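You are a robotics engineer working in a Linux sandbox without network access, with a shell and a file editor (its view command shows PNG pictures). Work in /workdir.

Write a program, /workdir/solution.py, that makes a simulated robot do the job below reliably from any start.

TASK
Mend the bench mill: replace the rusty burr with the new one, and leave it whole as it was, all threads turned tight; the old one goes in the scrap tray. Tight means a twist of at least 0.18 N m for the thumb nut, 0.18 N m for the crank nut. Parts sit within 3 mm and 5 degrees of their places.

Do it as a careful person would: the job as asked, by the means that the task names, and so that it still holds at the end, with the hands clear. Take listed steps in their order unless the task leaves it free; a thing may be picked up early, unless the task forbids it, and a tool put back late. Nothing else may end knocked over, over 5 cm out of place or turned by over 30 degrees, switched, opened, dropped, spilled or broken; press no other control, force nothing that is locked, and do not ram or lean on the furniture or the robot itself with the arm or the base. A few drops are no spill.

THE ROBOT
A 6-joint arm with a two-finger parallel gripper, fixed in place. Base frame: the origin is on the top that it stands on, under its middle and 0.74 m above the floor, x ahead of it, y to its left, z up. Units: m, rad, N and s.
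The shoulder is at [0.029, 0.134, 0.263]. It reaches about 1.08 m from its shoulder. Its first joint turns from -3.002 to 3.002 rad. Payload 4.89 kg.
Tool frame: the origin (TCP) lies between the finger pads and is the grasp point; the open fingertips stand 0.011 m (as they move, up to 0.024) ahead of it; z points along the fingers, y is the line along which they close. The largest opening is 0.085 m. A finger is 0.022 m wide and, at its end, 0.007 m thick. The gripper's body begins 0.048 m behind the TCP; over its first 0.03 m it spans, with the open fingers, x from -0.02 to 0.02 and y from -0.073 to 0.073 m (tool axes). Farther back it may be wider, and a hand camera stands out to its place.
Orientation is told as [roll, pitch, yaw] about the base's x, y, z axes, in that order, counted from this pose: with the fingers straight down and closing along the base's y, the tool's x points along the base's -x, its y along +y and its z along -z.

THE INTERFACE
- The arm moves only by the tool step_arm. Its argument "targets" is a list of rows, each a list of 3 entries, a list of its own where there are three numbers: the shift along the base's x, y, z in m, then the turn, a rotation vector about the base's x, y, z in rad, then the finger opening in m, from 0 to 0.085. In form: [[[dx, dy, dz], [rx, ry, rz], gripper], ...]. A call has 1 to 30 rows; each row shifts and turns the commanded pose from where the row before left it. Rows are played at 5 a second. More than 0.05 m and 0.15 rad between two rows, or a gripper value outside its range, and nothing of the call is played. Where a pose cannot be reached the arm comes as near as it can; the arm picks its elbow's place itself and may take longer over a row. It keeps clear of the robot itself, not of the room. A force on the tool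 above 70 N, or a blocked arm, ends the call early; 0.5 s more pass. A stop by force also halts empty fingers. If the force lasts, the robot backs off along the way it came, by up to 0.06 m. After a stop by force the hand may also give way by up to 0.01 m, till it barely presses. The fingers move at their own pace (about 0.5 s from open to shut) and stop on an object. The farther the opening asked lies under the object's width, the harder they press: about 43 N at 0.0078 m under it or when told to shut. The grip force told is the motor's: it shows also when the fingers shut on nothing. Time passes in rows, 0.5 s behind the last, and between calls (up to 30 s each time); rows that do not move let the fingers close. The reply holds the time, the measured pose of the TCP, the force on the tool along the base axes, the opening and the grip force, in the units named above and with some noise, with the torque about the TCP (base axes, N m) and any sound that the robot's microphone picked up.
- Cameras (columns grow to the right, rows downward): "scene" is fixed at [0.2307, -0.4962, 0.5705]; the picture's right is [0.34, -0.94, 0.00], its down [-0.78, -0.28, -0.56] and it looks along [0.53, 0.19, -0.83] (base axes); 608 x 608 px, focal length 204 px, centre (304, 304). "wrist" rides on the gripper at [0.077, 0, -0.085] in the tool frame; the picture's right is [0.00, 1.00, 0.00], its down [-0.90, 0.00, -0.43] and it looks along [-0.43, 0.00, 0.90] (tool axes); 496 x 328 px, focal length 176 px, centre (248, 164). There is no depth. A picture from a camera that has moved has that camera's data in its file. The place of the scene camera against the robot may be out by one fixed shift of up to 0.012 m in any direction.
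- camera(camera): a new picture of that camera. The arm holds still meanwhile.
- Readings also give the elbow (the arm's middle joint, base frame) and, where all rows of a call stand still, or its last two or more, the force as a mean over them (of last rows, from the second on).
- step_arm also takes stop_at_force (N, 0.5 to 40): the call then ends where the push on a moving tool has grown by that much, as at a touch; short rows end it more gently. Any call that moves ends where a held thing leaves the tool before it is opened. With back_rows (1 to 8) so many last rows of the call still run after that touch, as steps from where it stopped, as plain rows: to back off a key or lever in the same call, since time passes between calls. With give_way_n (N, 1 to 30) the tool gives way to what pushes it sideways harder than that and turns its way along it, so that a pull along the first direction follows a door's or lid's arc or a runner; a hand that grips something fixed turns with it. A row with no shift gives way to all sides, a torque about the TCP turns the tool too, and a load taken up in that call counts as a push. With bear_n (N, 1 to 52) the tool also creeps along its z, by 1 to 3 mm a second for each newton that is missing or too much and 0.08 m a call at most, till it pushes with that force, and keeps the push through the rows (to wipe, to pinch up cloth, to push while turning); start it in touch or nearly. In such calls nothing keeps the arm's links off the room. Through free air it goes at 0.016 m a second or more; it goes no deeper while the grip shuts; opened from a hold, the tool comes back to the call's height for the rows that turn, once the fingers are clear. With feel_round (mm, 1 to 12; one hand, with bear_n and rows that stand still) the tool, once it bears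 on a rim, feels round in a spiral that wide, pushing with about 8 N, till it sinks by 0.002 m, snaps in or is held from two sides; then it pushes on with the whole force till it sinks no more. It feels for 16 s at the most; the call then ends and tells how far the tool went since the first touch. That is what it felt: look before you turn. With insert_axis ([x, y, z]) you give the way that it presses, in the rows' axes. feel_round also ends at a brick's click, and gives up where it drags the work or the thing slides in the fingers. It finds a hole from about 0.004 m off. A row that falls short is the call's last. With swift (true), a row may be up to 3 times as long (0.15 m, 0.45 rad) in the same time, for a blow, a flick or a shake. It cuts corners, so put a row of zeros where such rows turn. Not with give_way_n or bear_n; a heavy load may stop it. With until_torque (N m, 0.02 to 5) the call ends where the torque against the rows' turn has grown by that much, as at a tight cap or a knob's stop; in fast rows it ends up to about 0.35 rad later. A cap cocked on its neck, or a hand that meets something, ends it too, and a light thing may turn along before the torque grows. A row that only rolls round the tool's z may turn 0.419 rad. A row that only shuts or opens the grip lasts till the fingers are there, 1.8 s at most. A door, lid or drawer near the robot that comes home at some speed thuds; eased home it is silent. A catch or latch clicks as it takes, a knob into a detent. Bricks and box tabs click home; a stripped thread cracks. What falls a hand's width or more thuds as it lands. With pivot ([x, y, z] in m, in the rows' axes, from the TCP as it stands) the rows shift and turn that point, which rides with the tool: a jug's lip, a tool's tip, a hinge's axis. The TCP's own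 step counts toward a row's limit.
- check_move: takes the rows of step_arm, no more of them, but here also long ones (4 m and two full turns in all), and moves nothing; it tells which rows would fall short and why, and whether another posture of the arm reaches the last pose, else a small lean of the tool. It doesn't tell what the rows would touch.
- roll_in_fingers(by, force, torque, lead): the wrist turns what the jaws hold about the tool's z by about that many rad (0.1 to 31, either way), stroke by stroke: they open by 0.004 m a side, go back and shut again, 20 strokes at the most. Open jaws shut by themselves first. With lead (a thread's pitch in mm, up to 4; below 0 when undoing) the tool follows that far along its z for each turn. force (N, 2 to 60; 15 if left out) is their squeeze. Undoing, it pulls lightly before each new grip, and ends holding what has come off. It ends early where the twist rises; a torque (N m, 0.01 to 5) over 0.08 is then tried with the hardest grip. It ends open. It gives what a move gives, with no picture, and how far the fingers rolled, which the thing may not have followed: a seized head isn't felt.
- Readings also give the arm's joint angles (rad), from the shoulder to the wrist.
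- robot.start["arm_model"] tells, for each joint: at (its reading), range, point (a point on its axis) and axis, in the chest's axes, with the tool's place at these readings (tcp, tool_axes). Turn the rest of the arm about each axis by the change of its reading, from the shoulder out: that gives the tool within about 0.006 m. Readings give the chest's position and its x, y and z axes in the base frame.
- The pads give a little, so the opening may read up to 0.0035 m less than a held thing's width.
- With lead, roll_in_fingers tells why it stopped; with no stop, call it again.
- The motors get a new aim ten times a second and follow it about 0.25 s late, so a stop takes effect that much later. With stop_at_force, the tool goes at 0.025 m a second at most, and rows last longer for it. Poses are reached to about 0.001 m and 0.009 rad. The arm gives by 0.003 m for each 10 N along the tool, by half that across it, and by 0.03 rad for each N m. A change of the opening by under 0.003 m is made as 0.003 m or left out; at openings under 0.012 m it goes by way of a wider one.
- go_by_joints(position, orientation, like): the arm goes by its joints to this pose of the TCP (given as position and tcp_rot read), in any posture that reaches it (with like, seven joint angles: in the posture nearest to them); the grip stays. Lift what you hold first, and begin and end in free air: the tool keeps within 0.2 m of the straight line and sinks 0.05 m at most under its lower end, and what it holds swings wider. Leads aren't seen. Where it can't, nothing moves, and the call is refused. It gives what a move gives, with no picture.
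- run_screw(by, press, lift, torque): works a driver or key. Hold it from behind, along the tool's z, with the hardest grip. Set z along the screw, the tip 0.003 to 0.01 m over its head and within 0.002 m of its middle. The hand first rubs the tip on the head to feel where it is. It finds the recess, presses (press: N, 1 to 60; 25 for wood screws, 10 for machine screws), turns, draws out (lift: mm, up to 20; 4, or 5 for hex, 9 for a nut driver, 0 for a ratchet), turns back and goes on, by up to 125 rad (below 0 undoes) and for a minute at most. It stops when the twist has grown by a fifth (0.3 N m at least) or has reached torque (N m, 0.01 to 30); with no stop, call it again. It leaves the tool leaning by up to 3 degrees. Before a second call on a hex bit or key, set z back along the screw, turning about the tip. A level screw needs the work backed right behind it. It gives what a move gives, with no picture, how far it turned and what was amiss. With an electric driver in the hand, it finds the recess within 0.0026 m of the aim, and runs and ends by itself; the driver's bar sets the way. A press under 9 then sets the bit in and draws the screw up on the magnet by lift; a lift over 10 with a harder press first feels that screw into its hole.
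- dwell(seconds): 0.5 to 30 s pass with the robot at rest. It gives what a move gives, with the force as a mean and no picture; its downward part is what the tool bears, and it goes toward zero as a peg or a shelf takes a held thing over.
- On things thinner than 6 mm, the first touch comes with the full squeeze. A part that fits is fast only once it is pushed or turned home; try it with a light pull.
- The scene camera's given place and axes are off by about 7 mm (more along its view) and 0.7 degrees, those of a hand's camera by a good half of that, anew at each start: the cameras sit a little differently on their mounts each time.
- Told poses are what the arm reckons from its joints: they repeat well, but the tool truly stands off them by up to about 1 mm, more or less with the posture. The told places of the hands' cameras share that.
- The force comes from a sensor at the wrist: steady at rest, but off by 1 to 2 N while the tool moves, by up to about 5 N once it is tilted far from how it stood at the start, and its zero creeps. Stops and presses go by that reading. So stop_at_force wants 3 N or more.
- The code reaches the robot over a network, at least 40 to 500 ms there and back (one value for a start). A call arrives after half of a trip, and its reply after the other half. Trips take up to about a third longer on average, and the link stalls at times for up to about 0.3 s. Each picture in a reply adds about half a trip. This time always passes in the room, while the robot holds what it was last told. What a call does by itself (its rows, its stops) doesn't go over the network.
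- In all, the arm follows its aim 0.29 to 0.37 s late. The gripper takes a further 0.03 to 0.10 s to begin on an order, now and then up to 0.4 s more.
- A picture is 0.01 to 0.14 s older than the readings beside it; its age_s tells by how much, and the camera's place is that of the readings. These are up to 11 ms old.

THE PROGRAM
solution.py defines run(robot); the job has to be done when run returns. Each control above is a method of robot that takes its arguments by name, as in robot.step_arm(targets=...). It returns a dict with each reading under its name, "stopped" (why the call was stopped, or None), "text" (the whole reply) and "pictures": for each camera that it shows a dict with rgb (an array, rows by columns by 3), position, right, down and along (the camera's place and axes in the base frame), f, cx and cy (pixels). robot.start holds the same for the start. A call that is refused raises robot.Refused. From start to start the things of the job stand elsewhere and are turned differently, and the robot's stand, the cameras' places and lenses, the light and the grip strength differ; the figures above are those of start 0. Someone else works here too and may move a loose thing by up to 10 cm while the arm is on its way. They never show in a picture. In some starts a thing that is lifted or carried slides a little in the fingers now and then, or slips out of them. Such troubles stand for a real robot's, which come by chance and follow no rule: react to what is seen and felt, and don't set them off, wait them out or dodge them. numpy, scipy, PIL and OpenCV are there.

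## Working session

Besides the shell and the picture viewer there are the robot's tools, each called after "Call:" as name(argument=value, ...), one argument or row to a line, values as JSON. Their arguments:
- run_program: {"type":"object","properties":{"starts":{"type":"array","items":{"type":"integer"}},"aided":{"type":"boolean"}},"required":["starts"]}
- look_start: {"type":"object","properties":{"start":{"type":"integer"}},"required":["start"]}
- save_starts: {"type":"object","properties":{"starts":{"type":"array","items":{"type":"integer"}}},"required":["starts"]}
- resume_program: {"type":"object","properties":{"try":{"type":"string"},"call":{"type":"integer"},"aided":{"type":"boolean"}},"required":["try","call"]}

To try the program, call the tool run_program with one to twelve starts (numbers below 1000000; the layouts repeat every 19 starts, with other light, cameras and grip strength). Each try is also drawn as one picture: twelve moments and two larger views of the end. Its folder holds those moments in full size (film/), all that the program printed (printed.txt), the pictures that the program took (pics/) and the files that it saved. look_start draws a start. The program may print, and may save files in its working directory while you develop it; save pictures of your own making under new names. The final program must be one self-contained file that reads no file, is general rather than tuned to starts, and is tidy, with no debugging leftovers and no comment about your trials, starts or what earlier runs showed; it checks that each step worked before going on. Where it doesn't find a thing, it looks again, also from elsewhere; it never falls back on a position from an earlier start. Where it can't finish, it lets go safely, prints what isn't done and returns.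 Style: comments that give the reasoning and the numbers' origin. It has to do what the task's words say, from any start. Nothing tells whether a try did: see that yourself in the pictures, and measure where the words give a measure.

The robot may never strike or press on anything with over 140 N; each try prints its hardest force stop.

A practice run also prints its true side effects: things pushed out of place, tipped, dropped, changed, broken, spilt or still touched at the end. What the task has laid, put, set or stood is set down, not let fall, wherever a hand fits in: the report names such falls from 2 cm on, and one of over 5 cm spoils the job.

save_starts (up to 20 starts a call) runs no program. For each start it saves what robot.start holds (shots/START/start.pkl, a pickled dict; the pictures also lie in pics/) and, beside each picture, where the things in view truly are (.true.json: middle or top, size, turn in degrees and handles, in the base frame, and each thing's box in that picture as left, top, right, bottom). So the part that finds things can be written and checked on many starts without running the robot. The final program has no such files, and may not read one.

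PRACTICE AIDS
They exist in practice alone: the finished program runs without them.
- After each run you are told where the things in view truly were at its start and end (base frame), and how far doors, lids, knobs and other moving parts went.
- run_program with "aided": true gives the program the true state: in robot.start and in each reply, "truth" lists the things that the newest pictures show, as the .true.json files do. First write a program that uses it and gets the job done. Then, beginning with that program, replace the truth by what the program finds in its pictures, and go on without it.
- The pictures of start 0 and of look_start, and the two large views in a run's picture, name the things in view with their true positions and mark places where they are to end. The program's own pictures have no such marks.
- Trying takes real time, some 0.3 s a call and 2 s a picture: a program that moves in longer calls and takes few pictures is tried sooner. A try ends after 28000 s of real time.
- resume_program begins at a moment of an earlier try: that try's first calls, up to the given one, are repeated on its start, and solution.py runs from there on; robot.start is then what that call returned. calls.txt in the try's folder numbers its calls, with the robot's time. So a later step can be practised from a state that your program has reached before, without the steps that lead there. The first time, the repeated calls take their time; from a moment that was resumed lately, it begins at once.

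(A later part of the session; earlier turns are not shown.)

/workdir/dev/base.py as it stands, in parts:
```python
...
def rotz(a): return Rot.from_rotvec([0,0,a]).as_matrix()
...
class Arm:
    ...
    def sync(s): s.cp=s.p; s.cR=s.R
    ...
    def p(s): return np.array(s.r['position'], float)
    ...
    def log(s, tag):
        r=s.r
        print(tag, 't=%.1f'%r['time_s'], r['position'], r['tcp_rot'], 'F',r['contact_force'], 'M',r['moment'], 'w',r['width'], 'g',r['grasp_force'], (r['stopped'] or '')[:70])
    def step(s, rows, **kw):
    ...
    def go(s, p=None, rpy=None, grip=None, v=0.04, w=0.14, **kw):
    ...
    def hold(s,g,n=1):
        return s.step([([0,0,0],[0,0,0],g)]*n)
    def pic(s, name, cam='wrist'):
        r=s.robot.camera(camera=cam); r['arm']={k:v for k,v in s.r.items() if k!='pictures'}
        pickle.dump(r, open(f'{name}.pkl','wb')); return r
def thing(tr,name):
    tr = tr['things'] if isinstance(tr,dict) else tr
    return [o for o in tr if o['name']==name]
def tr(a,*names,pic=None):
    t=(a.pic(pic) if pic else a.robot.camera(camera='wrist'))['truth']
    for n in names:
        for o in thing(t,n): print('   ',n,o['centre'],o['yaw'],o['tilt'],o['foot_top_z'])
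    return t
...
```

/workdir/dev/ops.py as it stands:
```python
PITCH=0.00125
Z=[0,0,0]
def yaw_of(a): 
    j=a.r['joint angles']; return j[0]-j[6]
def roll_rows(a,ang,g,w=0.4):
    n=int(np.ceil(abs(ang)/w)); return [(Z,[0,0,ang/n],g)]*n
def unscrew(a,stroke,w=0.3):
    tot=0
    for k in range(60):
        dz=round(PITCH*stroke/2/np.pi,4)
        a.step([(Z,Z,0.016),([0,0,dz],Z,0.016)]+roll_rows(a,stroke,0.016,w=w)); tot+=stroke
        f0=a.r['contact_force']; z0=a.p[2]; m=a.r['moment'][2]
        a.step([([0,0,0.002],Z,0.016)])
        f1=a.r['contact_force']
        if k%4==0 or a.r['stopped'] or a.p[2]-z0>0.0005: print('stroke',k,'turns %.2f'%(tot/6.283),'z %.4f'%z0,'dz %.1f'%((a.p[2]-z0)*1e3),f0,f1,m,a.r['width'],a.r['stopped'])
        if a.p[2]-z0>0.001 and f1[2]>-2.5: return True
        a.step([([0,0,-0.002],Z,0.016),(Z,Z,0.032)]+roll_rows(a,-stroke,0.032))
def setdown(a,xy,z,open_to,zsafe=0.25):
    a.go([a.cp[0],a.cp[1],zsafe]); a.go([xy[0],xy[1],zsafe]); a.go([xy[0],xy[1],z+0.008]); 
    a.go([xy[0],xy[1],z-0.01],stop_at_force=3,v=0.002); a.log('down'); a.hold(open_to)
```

```bash
cd /workdir; cat > dev/e12.py <<'EOF'
def run(robot):
    a=Arm(robot); a.grip=0.06
    c0=np.array([0.435,-0.452,0]); yaw=np.radians(-5); up=np.array([0,0,1.]); c=c0
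    u=rotz(yaw)@[1,0,0]; v=rotz(yaw)@[0,1,0]
    np.set_printoptions(suppress=True)
    def short(tag): print(tag,a.r['time_s'],np.round((a.p-c)*1000,1),a.r['tcp_rot'],a.r['contact_force'],a.r['moment'][2],a.r['width'],(a.r['stopped'] or '')[:60])
    a.go(c+0.2*up,[0,0,yaw]); a.go(c+0.145*up,stop_at_force=5,v=0.005); short('hop')
    if a.p[2]>0.153: a.step([(Z,Z,0.06)]*3,bear_n=8,feel_round=4); short('feel')
    a.hold(0.085); a.go(c+0.25*up)
    def start(S):
        a.step([(-0.001*up,Z,0.016)]+roll_rows(a,-S,0.016,0.3)); short('turn')
        z=a.p[2]; a.step([(0.003*up,Z,0.016)]); short('   pull')
        ok=a.r['contact_force'][2]<-2.5
        a.step([(-0.0023*up,Z,0.016)]+([(Z,Z,0.032)] if ok else [])+roll_rows(a,S,0.032 if ok else 0.016)); return ok
    # crank
    k=thing(tr(a),'mill crank')
    h=np.array([0.1206,-0.4697,0])
    a.go(h+0.25*up,[0,0,-1.66+0.03],grip=0.036); a.sync(); a.go(h+0.025*up); a.hold(0.012); a.go(h+0.22*up); tr(a,'mill crank',pic='k0')
    a.go(c+0.22*up,[0,0,yaw-np.pi/2]); a.sync(); a.pic('k1')
    for off in [0*u,0.001*u,-0.001*v,0.002*v]:
        a.go(c+off+0.21*up); a.go(c+off+0.172*up,stop_at_force=4,v=0.003); short('crank %s'%(np.round(off*1000,1)))
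    if a.p[2]>0.183: a.step([(Z,Z,0.012)]*3,bear_n=6,feel_round=4); short('feel')
    tr(a,'mill crank','bench mill'); a.hold(0.036); tr(a,'mill crank'); a.go(c+0.25*up)
    # crank nut
    n=np.array([0.197,-0.453,0]); Y=-1.0
    a.go(n+0.25*up,[0,0,Y],grip=0.036); a.sync(); a.go(n+0.0255*up); a.hold(0.016); a.hold(0.036); a.go(rpy=[0,0,Y+np.pi/2],w=0.4); a.hold(0.016); a.log('nut')
    a.go(n+0.23*up); a.go(c+0.23*up); a.sync(); a.pic('cn')
    a.go(c+0.21*up); a.go(c+0.19*up,stop_at_force=4,v=0.003); short('nut'); tr(a,'crank nut','mill crank')
    if a.p[2]>0.2025: a.step([(Z,Z,0.016)]*3,bear_n=5,feel_round=3); short('feel')
    for k in range(4):
        if start(np.pi): break
    else: return
    tr(a,'crank nut','mill crank')
    for k in range(14):
        a.step([(Z,Z,0.016),(-0.0006*up,Z,0.016)]+roll_rows(a,-np.pi,0.016,0.25),until_torque=0.08); short('in')
        if k>7: tr(a,'crank nut','mill crank')
        if a.r['stopped']: break
        a.step([(Z,Z,0.032)]+roll_rows(a,np.pi,0.032))
    for k in range(10):
        a.step([(Z,[0,0,-0.05],0.016)]); short('fin')
        if a.r['moment'][2]>0.26: break
    a.hold(0.036); short('open'); tr(a,'crank nut','mill crank')
EOF
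cat dev/base.py dev/ops.py dev/e12.py > solution.py
```

```text
(no output)
```

Call:
resume_program(
  try="runs/009_start0",
  call=281,
  aided=true,
)

```text
start 0: the program ran to its end; ended at 774 s after 72 calls; force stops 0; side effects: none; picture: runs/014_start0/film.png
truly, at the start (base frame, m): bench mill middle [0.435, -0.452, 0.089], turned -5.0 degrees; grinding cone middle [0.435, -0.452, 0.086], turned -5.0 degrees; burr middle [0.264, -0.538, 0.011], turned 171.0 degrees; copper hopper middle [0.435, -0.452, 0.123], turned -5.0 degrees; mill crank middle [0.438, -0.41, 0.173], turned 85.0 degrees; thumb nut middle [0.363, -0.446, 0.112], turned -5.0 degrees; thumb nut middle [0.507, -0.458, 0.112], turned -5.0 degrees; crank nut middle [0.435, -0.452, 0.174], turned -5.0 degrees; rusty burr middle [0.435, -0.452, 0.087], turned -5.0 degrees; burr scrap top [0.652, -0.38, 0.004], turned 0.0 degrees
truly, at the end (base frame, m): bench mill middle [0.435, -0.452, 0.089], turned -5.0 degrees; grinding cone middle [0.435, -0.452, 0.086], turned -5.0 degrees; burr middle [0.264, -0.538, 0.011], turned 171.0 degrees; copper hopper middle [0.435, -0.453, 0.123], turned -5.0 degrees; mill crank middle [0.44, -0.41, 0.172], turned 82.0 degrees; thumb nut middle [0.25, -0.4, 0.008], turned 87.0 degrees; thumb nut middle [0.2, -0.38, 0.008], turned 83.0 degrees; crank nut middle [0.435, -0.452, 0.174], turned 54.0 degrees; rusty burr middle [0.435, -0.452, 0.087], turned -5.0 degrees; white grounds cup middle [0.537, -0.595, 0.019], turned -14.0 degrees; scrap tray middle [0.652, -0.38, 0.013], turned 0.0 degrees; leaflet middle [0.484, -0.084, 0.133], turned -1.0 degrees
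0.7, 0.3, 1.1] -0.03 0.0249 stopped in row 6: the force on the tool changed by as much a
    crank nut [0.435, -0.452, 0.181] 62.0 0 [0.173, 0.189]
    mill crank [0.439, -0.409, 0.168] 84.0 7 [0.143, 0.193]
turn 672.9 [ -0.3  -0.2 198.6] [-0.002, -0.003, -2.564] [-0.4, 0.3, 0.3] 0.0 0.0249 
   pull 673.9 [ -0.3  -0.2 198.7] [-0.002, -0.003, -2.564] [0.4, -1.0, -7.9] -0.01 0.0249 
    crank nut [0.435, -0.452, 0.181] -118.0 0 [0.173, 0.189]
    mill crank [0.439, -0.409, 0.168] 84.0 7 [0.143, 0.193]
in 682.9 [ -0.2   0.  198.5] [0.004, -0.002, -2.567] [0.3, 0.1, 0.4] 0.0 0.0249 
in 689.8 [  0.   -0.2 197.6] [-0.002, -0.002, -2.565] [0.2, 0.3, 0.1] -0.01 0.0249 
in 697.4 [  0.1   0.  196.9] [0.0, -0.002, -2.569] [0.4, 0.8, -0.3] -0.01 0.0249 
in 704.8 [ -0.1  -0.1 196.9] [-0.002, -0.005, -2.569] [0.5, 0.0, 0.6] 0.0 0.0249 
in 713.7 [  0.1   0.1 196.3] [0.003, 0.0, -2.564] [0.7, 0.9, -0.3] 0.01 0.0243 
in 722.5 [  0.   -0.2 195.4] [0.0, -0.005, -2.562] [0.6, 0.9, 1.5] -0.01 0.0243 
in 731.0 [ -0.1  -0.2 194.7] [0.002, -0.003, -2.564] [0.8, 0.3, 1.1] 0.02 0.0243 
in 738.8 [  0.   -0.2 194.2] [0.002, -0.007, -2.567] [0.4, 0.1, 0.7] -0.01 0.0243 
in 748.5 [ -0.1  -0.1 193.5] [0.004, -0.003, -2.566] [0.6, 0.9, 0.4] 0.02 0.024 
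    crank nut [0.435, -0.452, 0.175] 57.0 0 [0.167, 0.183]
    mill crank [0.44, -0.409, 0.169] 83.0 5 [0.146, 0.192]
in 757.7 [  0.   -0.1 192.9] [0.0, -0.003, -2.564] [0.0, 0.4, 0.7] 0.02 0.024 
    crank nut [0.435, -0.452, 0.175] -123.0 0 [0.167, 0.183]
    mill crank [0.44, -0.41, 0.171] 82.0 2 [0.15, 0.192]
in 766.4 [ -0.3   0.  192.1] [0.001, -0.002, -2.342] [0.9, -0.9, 0.0] -0.07 0.024 stopped in row 15: the torque grew by the amount asked; the 
    crank nut [0.435, -0.452, 0.174] 70.0 0 [0.166, 0.182]
    mill crank [0.44, -0.41, 0.173] 82.0 0 [0.154, 0.191]
fin 767.7 [ -0.2   0.  192.1] [0.002, -0.002, -2.361] [0.3, 0.2, 1.1] 0.08 0.024 
fin 768.7 [ -0.2   0.  192.1] [0.0, -0.002, -2.412] [0.2, 1.0, 1.1] 0.08 0.024 
fin 769.8 [ -0.2   0.  192.1] [0.0, -0.002, -2.457] [0.2, -0.5, 0.3] 0.12 0.024 
fin 770.8 [ -0.2   0.  192.1] [0.0, -0.002, -2.508] [-0.8, 0.3, 0.7] 0.15 0.024 
fin 771.8 [ -0.2   0.  192.1] [0.0, -0.002, -2.557] [-0.6, 0.7, 0.7] 0.17 0.024 
fin 772.9 [ -0.2   0.  192.1] [0.0, -0.002, -2.602] [0.2, 1.3, 0.5] 0.3 0.024 
open 774.2 [ -0.2   0.  192. ] [0.0, -0.002, -2.613] [-0.2, 0.8, 0.8] -0.02 0.036 
    crank nut [0.435, -0.452, 0.174] 54.0 0 [0.166, 0.182]
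    mill crank [0.44, -0.41, 0.172] 82.0 0 [0.154, 0.191]
```

```bash
cd /workdir; head -32 runs/014*/printed.txt| cut -c1-150
```

```text
hop 621.9 [  0.2  -0.6 150.4] [-0.003, 0.002, -0.087] [-0.1, -0.2, -2.2] -0.02 0.0759 stopped in row 12: the force on the tool changed by as much 
    mill crank [0.123, -0.428, 0.214] 86.0 1 [0.195, 0.233]
crank [ 0. -0.  0.] 638.8 [  0.3   0.  200.9] [-0.005, 0.003, -1.658] [0.0, 0.8, -0.5] -0.03 0.0219 stopped in row 5: the force on the tool changed by
crank [ 1.  -0.1  0. ] 641.6 [  0.6   0.1 201. ] [-0.005, 0.003, -1.658] [-1.0, 0.5, 0.3] -0.01 0.0219 stopped in row 5: the force on the tool changed
crank [-0.1 -1.  -0. ] 644.4 [  0.1  -0.7 201.6] [-0.005, 0.005, -1.658] [0.0, 1.6, 0.7] 0.0 0.0219 stopped in row 5: the force on the tool changed by
crank [0.2 2.  0. ] 648.8 [  0.3   1.2 178.5] [-0.005, 0.003, -1.658] [0.1, -0.3, 0.7] -0.02 0.0219 stopped in row 13: the force on the tool changed b
    mill crank [0.439, -0.409, 0.173] 84.0 1 [0.154, 0.191]
    bench mill [0.435, -0.452, 0.089] -5.0 0 [0.0, 0.178]
    mill crank [0.439, -0.409, 0.168] 84.0 7 [0.143, 0.193]
nut t=662.2 [0.1971, -0.4524, 0.0257] [-0.002, -0.003, 0.574] F [0.7, 0.4, 0.5] M [-0.04, 0.14, -0.02] w 0.0249 g 34.1 
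nut 669.4 [  0.1   0.  199.1] [-0.002, -0.004, 0.572] [0.7, 0.3, 1.1] -0.03 0.0249 stopped in row 6: the force on the tool changed by as much a
    crank nut [0.435, -0.452, 0.181] 62.0 0 [0.173, 0.189]
    mill crank [0.439, -0.409, 0.168] 84.0 7 [0.143, 0.193]
turn 672.9 [ -0.3  -0.2 198.6] [-0.002, -0.003, -2.564] [-0.4, 0.3, 0.3] 0.0 0.0249 
   pull 673.9 [ -0.3  -0.2 198.7] [-0.002, -0.003, -2.564] [0.4, -1.0, -7.9] -0.01 0.0249 
    crank nut [0.435, -0.452, 0.181] -118.0 0 [0.173, 0.189]
    mill crank [0.439, -0.409, 0.168] 84.0 7 [0.143, 0.193]
in 682.9 [ -0.2   0.  198.5] [0.004, -0.002, -2.567] [0.3, 0.1, 0.4] 0.0 0.0249 
in 689.8 [  0.   -0.2 197.6] [-0.002, -0.002, -2.565] [0.2, 0.3, 0.1] -0.01 0.0249 
in 697.4 [  0.1   0.  196.9] [0.0, -0.002, -2.569] [0.4, 0.8, -0.3] -0.01 0.0249 
in 704.8 [ -0.1  -0.1 196.9] [-0.002, -0.005, -2.569] [0.5, 0.0, 0.6] 0.0 0.0249 
in 713.7 [  0.1   0.1 196.3] [0.003, 0.0, -2.564] [0.7, 0.9, -0.3] 0.01 0.0243 
in 722.5 [  0.   -0.2 195.4] [0.0, -0.005, -2.562] [0.6, 0.9, 1.5] -0.01 0.0243 
in 731.0 [ -0.1  -0.2 194.7] [0.002, -0.003, -2.564] [0.8, 0.3, 1.1] 0.02 0.0243 
in 738.8 [  0.   -0.2 194.2] [0.002, -0.007, -2.567] [0.4, 0.1, 0.7] -0.01 0.0243 
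in 748.5 [ -0.1  -0.1 193.5] [0.004, -0.003, -2.566] [0.6, 0.9, 0.4] 0.02 0.024 
    crank nut [0.435, -0.452, 0.175] 57.0 0 [0.167, 0.183]
    mill crank [0.44, -0.409, 0.169] 83.0 5 [0.146, 0.192]
in 757.7 [  0.   -0.1 192.9] [0.0, -0.003, -2.564] [0.0, 0.4, 0.7] 0.02 0.024 
    crank nut [0.435, -0.452, 0.175] -123.0 0 [0.167, 0.183]
    mill crank [0.44, -0.41, 0.171] 82.0 2 [0.15, 0.192]
in 766.4 [ -0.3   0.  192.1] [0.001, -0.002, -2.342] [0.9, -0.9, 0.0] -0.07 0.024 stopped in row 15: the torque grew by the amount asked; the 
```

```bash
cd /workdir; ls; ls dev runs; cat dev/base.py dev/ops.py dev/vz.py dev/mont.py
```

```text
dev
pics
runs
shots
solution.py
start0
dev:
base.py
e1.py
e10.py
e11.py
e12.py
e2.py
e3.py
e4.py
e5.py
e6.py
e7.py
e8.py
e9.py
mont.py
ops.py
vz.py

runs:
002_start8
003_start0
004_start0
005_start0
006_start0
007_start0
008_start0
009_start0
010_start0
011_start0
012_start0
013_start1
013_start18
014_start0
import numpy as np, pickle
from scipy.spatial.transform import Rotation as Rot
def rotz(a): return Rot.from_rotvec([0,0,a]).as_matrix()
def E(rpy): return Rot.from_euler('xyz',rpy)
class Arm:
    def __init__(s, robot):
        s.robot = robot; s.r = robot.start; s.grip = min(0.085, robot.start['width']); s.sync()
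    def sync(s): s.cp=s.p; s.cR=s.R
    @property
    def p(s): return np.array(s.r['position'], float)
    @property
    def R(s): return Rot.from_euler('xyz', s.r['tcp_rot'])
    def log(s, tag):
        r=s.r
        print(tag, 't=%.1f'%r['time_s'], r['position'], r['tcp_rot'], 'F',r['contact_force'], 'M',r['moment'], 'w',r['width'], 'g',r['grasp_force'], (r['stopped'] or '')[:70])
    def step(s, rows, **kw):
        A=np.array([list(a)+list(b) for a,b,g in rows],float)
        A=np.diff(np.vstack([np.zeros(6),np.round(np.cumsum(A,0),4)]),axis=0).round(4)
        rows=[[x[:3].tolist(),x[3:].tolist(),float(r[2])] for x,r in zip(A,rows)]
        s.r = s.robot.step_arm(targets=rows, **kw)
        if s.r['stopped'] or 'bear_n' in kw or 'give_way_n' in kw: s.sync()
        else:
            for a,b,g in rows: s.cp=s.cp+a; s.cR=Rot.from_rotvec(b)*s.cR
        s.grip=rows[-1][2]
        return s.r
    def go(s, p=None, rpy=None, grip=None, v=0.04, w=0.14, **kw):
        if grip is not None: s.grip=grip
        d=np.zeros(3) if p is None else np.array(p,float)-s.cp
        rv=np.zeros(3) if rpy is None else (E(rpy)*s.cR.inv()).as_rotvec()
        n=int(max(1,np.ceil(np.linalg.norm(d)/v),np.ceil(np.linalg.norm(rv)/w)))
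        k=n
        while k>0:
            m=min(k,30); s.step([(d/n,rv/n,s.grip)]*m, **kw); k-=m
            if s.r['stopped']: break
        return s.r
    def hold(s,g,n=1):
        return s.step([([0,0,0],[0,0,0],g)]*n)
    def pic(s, name, cam='wrist'):
        r=s.robot.camera(camera=cam); r['arm']={k:v for k,v in s.r.items() if k!='pictures'}
        pickle.dump(r, open(f'{name}.pkl','wb')); return r
def thing(tr,name):
    tr = tr['things'] if isinstance(tr,dict) else tr
    return [o for o in tr if o['name']==name]
def tr(a,*names,pic=None):
    t=(a.pic(pic) if pic else a.robot.camera(camera='wrist'))['truth']
    for n in names:
        for o in thing(t,n): print('   ',n,o['centre'],o['yaw'],o['tilt'],o['foot_top_z'])
    return t
SKIP=('text','truth','pictures','position','tcp_rot','chest axes','elbow','chest position','moment','contact_force','joint angles','time_s','width','grasp_force','stopped',"joints allow a turn about the tool's z of")
def full(a,tag):
    a.log(tag); ex=[(k,v) for k,v in a.r.items() if k not in SKIP and not k.startswith('stopped in')]
    if ex: print('     ',ex)
    extra=[l for l in a.r['text'].split('\n') if l.split(':')[0] not in a.r]
    if extra: print('     TEXT',extra)
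PITCH=0.00125
Z=[0,0,0]
def yaw_of(a): 
    j=a.r['joint angles']; return j[0]-j[6]
def roll_rows(a,ang,g,w=0.4):
    n=int(np.ceil(abs(ang)/w)); return [(Z,[0,0,ang/n],g)]*n
def unscrew(a,stroke,w=0.3):
    tot=0
    for k in range(60):
        dz=round(PITCH*stroke/2/np.pi,4)
        a.step([(Z,Z,0.016),([0,0,dz],Z,0.016)]+roll_rows(a,stroke,0.016,w=w)); tot+=stroke
        f0=a.r['contact_force']; z0=a.p[2]; m=a.r['moment'][2]
        a.step([([0,0,0.002],Z,0.016)])
        f1=a.r['contact_force']
        if k%4==0 or a.r['stopped'] or a.p[2]-z0>0.0005: print('stroke',k,'turns %.2f'%(tot/6.283),'z %.4f'%z0,'dz %.1f'%((a.p[2]-z0)*1e3),f0,f1,m,a.r['width'],a.r['stopped'])
        if a.p[2]-z0>0.001 and f1[2]>-2.5: return True
        a.step([([0,0,-0.002],Z,0.016),(Z,Z,0.032)]+roll_rows(a,-stroke,0.032))
def setdown(a,xy,z,open_to,zsafe=0.25):
    a.go([a.cp[0],a.cp[1],zsafe]); a.go([xy[0],xy[1],zsafe]); a.go([xy[0],xy[1],z+0.008]); 
    a.go([xy[0],xy[1],z-0.01],stop_at_force=3,v=0.002); a.log('down'); a.hold(open_to)
import numpy as np, pickle, cv2
def proj(p,X):
    X=np.asarray(X,float)-p['position']; z=X@p['along']
    return np.stack([p['cx']+p['f']*(X@p['right'])/z,p['cy']+p['f']*(X@p['down'])/z],-1)
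def unproj(p,uv,z=0.0):
    uv=np.asarray(uv,float); d=p['along']+((uv[...,:1]-p['cx'])*p['right']+(uv[...,1:]-p['cy'])*p['down'])/p['f']
    return p['position']+d*((z-p['position'][2])/d[...,2:])
import sys
from PIL import Image, ImageDraw
def mont(files,out,cols=2,scale=2,crop=None):
    ims=[]
    for f in files:
        im=Image.open(f).convert('RGB')
        if crop: im=im.crop(crop)
        im=im.resize((int(im.width*scale),int(im.height*scale)),Image.LANCZOS)
        ImageDraw.Draw(im).text((3,3),'/'.join(f.split('/')[-3:]),fill='yellow'); ims.append(im)
    w=max(i.width for i in ims);h=max(i.height for i in ims)
    W=Image.new('RGB',(w*cols,h*((len(ims)+cols-1)//cols)))
    for k,im in enumerate(ims): W.paste(im,(w*(k%cols),h*(k//cols)))
    W.save(out)
if __name__=='__main__':
    crop=None if sys.argv[3]=='-' else tuple(map(int,sys.argv[3].split(',')))
    mont(sys.argv[4:],'/tmp/m.png',int(sys.argv[1]),float(sys.argv[2]),crop)
```

```bash
cd /workdir; cat dev/e12.py; cat dev/e9.py | head -120; ls shots/0 shots/0/pics; cat shots/0/pics/*wrist.true.json | head -150
```

```text
def run(robot):
    a=Arm(robot); a.grip=0.06
    c0=np.array([0.435,-0.452,0]); yaw=np.radians(-5); up=np.array([0,0,1.]); c=c0
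    u=rotz(yaw)@[1,0,0]; v=rotz(yaw)@[0,1,0]
    np.set_printoptions(suppress=True)
    def short(tag): print(tag,a.r['time_s'],np.round((a.p-c)*1000,1),a.r['tcp_rot'],a.r['contact_force'],a.r['moment'][2],a.r['width'],(a.r['stopped'] or '')[:60])
    a.go(c+0.2*up,[0,0,yaw]); a.go(c+0.145*up,stop_at_force=5,v=0.005); short('hop')
    if a.p[2]>0.153: a.step([(Z,Z,0.06)]*3,bear_n=8,feel_round=4); short('feel')
    a.hold(0.085); a.go(c+0.25*up)
    def start(S):
        a.step([(-0.001*up,Z,0.016)]+roll_rows(a,-S,0.016,0.3)); short('turn')
        z=a.p[2]; a.step([(0.003*up,Z,0.016)]); short('   pull')
        ok=a.r['contact_force'][2]<-2.5
        a.step([(-0.0023*up,Z,0.016)]+([(Z,Z,0.032)] if ok else [])+roll_rows(a,S,0.032 if ok else 0.016)); return ok
    # crank
    k=thing(tr(a),'mill crank')
    h=np.array([0.1206,-0.4697,0])
    a.go(h+0.25*up,[0,0,-1.66+0.03],grip=0.036); a.sync(); a.go(h+0.025*up); a.hold(0.012); a.go(h+0.22*up); tr(a,'mill crank',pic='k0')
    a.go(c+0.22*up,[0,0,yaw-np.pi/2]); a.sync(); a.pic('k1')
    for off in [0*u,0.001*u,-0.001*v,0.002*v]:
        a.go(c+off+0.21*up); a.go(c+off+0.172*up,stop_at_force=4,v=0.003); short('crank %s'%(np.round(off*1000,1)))
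    if a.p[2]>0.183: a.step([(Z,Z,0.012)]*3,bear_n=6,feel_round=4); short('feel')
    tr(a,'mill crank','bench mill'); a.hold(0.036); tr(a,'mill crank'); a.go(c+0.25*up)
    # crank nut
    n=np.array([0.197,-0.453,0]); Y=-1.0
    a.go(n+0.25*up,[0,0,Y],grip=0.036); a.sync(); a.go(n+0.0255*up); a.hold(0.016); a.hold(0.036); a.go(rpy=[0,0,Y+np.pi/2],w=0.4); a.hold(0.016); a.log('nut')
    a.go(n+0.23*up); a.go(c+0.23*up); a.sync(); a.pic('cn')
    a.go(c+0.21*up); a.go(c+0.19*up,stop_at_force=4,v=0.003); short('nut'); tr(a,'crank nut','mill crank')
    if a.p[2]>0.2025: a.step([(Z,Z,0.016)]*3,bear_n=5,feel_round=3); short('feel')
    for k in range(4):
        if start(np.pi): break
    else: return
    tr(a,'crank nut','mill crank')
    for k in range(14):
        a.step([(Z,Z,0.016),(-0.0006*up,Z,0.016)]+roll_rows(a,-np.pi,0.016,0.25),until_torque=0.08); short('in')
        if k>7: tr(a,'crank nut','mill crank')
        if a.r['stopped']: break
        a.step([(Z,Z,0.032)]+roll_rows(a,np.pi,0.032))
    for k in range(10):
        a.step([(Z,[0,0,-0.05],0.016)]); short('fin')
        if a.r['moment'][2]>0.26: break
    a.hold(0.036); short('open'); tr(a,'crank nut','mill crank')
def run(robot):
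    a=Arm(robot); a.grip=0.06
    c=np.array([0.435,-0.452,0]); yaw=np.radians(-5)
    setdown(a,[0.73,-0.55],0.052,0.085)
    a.go([a.cp[0],a.cp[1],0.25])
    T=np.radians(36); th=0.5
    d=np.array([np.cos(th),np.sin(th),0]); up=np.array([0,0,1.])
    g=c+0.003*d
    a.go(g+0.24*up,[0,T,th],grip=0.066); a.sync(); a.go(g+0.15*up); a.pic('r0')
    a.go(g+0.106*up,stop_at_force=4,v=0.004); a.log('at burr'); a.pic('r1')
    a.hold(0.04); a.log('grip'); tr(a,'rusty burr','grinding cone',pic='r2')
    for k in range(3):
        a.go(a.cp+[0,0,0.005],v=0.003); a.log('lift')
    a.go(g+0.23*up,v=0.02); a.log('up'); tr(a,'rusty burr','grinding cone',pic='r3')
    setdown(a,[0.652,-0.38],0.034,0.066,0.23); tr(a,'rusty burr',pic='r4')
    a.go(a.cp+0.2*up); 
    a.go(g+0.24*up); a.go(g+0.13*up); a.pic('empty'); a.go(g+0.24*up)
    b=np.array([0.264,-0.538,0]); th2=-0.9; d2=np.array([np.cos(th2),np.sin(th2),0]); gb=b+0.003*d2
    a.go(gb+0.24*up,[0,T,th2]); a.sync(); a.go(gb+0.07*up); a.pic('n0'); a.go(gb+0.030*up,stop_at_force=4,v=0.004); a.log('at new'); a.pic('n1')
    a.hold(0.04); a.log('grip');  a.go(gb+0.23*up); tr(a,'burr',pic='n2')
    a.go(g+0.23*up,[0,T,th]); a.sync(); a.go(g+0.14*up,v=0.02); tr(a,'burr',pic='n3')
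    e=np.array([-d[1],d[0],0])
    for off in [0*d,0.001*d,0.002*d,0.003*d,-0.001*d,-0.002*d,-0.003*d,0.0015*e,0.003*e,0*d]:
        a.go(g+off+0.135*up); a.go(g+off+0.10*up,stop_at_force=4,v=0.004); a.log('ins %s'%np.round(off*1000,1))
    a.hold(0.066); tr(a,'burr','grinding cone',pic='n4')
    a.go(g+0.24*up)
shots/0:
pics
start.pkl

shots/0/pics:
000_scene.json
000_scene.png
000_scene.true.json
000_wrist.json
000_wrist.png
000_wrist.true.json
{"time_s": 0.0, "things": [{"name": "bench mill", "centre": [0.435, -0.452, 0.089], "size": [0.208, 0.132, 0.178], "yaw": -5.0, "tilt": 0, "foot_top_z": [0.0, 0.178]}, {"name": "grinding cone", "centre": [0.435, -0.452, 0.086], "size": [0.03, 0.03, 0.02], "yaw": -5.0, "tilt": 0, "foot_top_z": [0.076, 0.096]}, {"name": "burr", "centre": [0.264, -0.538, 0.011], "size": [0.05, 0.05, 0.022], "yaw": 171.0, "tilt": 0, "foot_top_z": [0.0, 0.022]}, {"name": "copper hopper", "centre": [0.435, -0.452, 0.123], "size": [0.176, 0.076, 0.05], "yaw": -5.0, "tilt": 0, "foot_top_z": [0.098, 0.148]}, {"name": "mill crank", "centre": [0.438, -0.41, 0.173], "size": [0.107, 0.024, 0.037], "yaw": 85.0, "tilt": 0, "foot_top_z": [0.154, 0.191]}, {"name": "thumb nut", "centre": [0.363, -0.446, 0.112], "size": [0.026, 0.026, 0.016], "yaw": -5.0, "tilt": 0, "foot_top_z": [0.104, 0.12]}, {"name": "thumb nut", "centre": [0.507, -0.458, 0.112], "size": [0.026, 0.026, 0.016], "yaw": -5.0, "tilt": 0, "foot_top_z": [0.104, 0.12]}, {"name": "crank nut", "centre": [0.435, -0.452, 0.174], "size": [0.026, 0.026, 0.016], "yaw": -5.0, "tilt": 0, "foot_top_z": [0.166, 0.182]}, {"name": "rusty burr", "centre": [0.435, -0.452, 0.087], "size": [0.05, 0.05, 0.022], "yaw": -5.0, "tilt": 0, "foot_top_z": [0.076, 0.098]}, {"name": "burr scrap", "top": [0.652, -0.38, 0.004],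 "size": [0.134, 0.104], "yaw": 0.0}]}
```

View /workdir/start0/pics/000_scene.png

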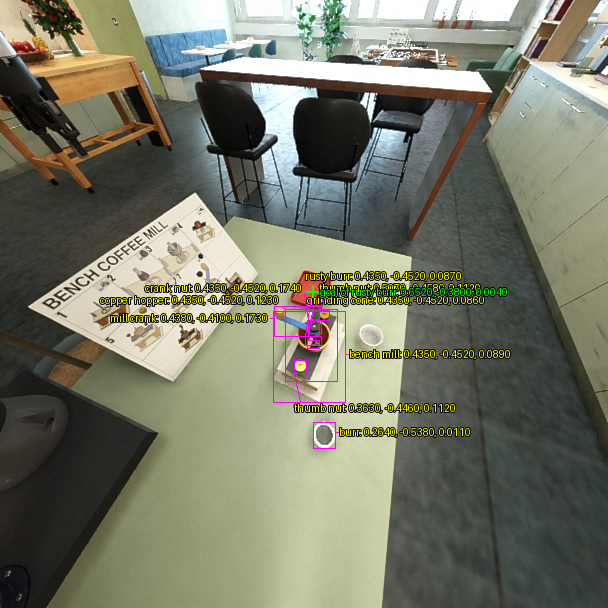

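```bash
cd /workdir; python3 dev/mont.py 4 0.8 - $(for i in 0 1 2 3 4 5 6 7 8 9 10 11; do echo shots/$i/pics/000_scene.png; done); cp /tmp/m.png /tmp/m1.png; python3 dev/mont.py 4 1 - $(for i in 0 1 2 3 4 5 6 7 8 9 10 11 12 13 14 15 16 17 18; do echo shots/$i/pics/000_wrist.png; done); ls runs/002_start8 runs/002_start8/pics
```

```text
runs/002_start8:
b0.pkl
b1.pkl
calls.txt
film
film.png
l0.pkl
l1.pkl
m0.pkl
m1.pkl
m2.pkl
m3.pkl
pics
printed.txt
side.pkl
solution.py

runs/002_start8/pics:
000_scene.json
000_scene.png
000_wrist.json
000_wrist.png
003_wrist.json
003_wrist.png
006_wrist.json
006_wrist.png
009_wrist.json
009_wrist.png
013_wrist.json
013_wrist.png
019_wrist.json
019_wrist.png
024_wrist.json
024_wrist.png
026_wrist.json
026_wrist.png
031_wrist.json
031_wrist.png
036_wrist.json
036_wrist.png
```

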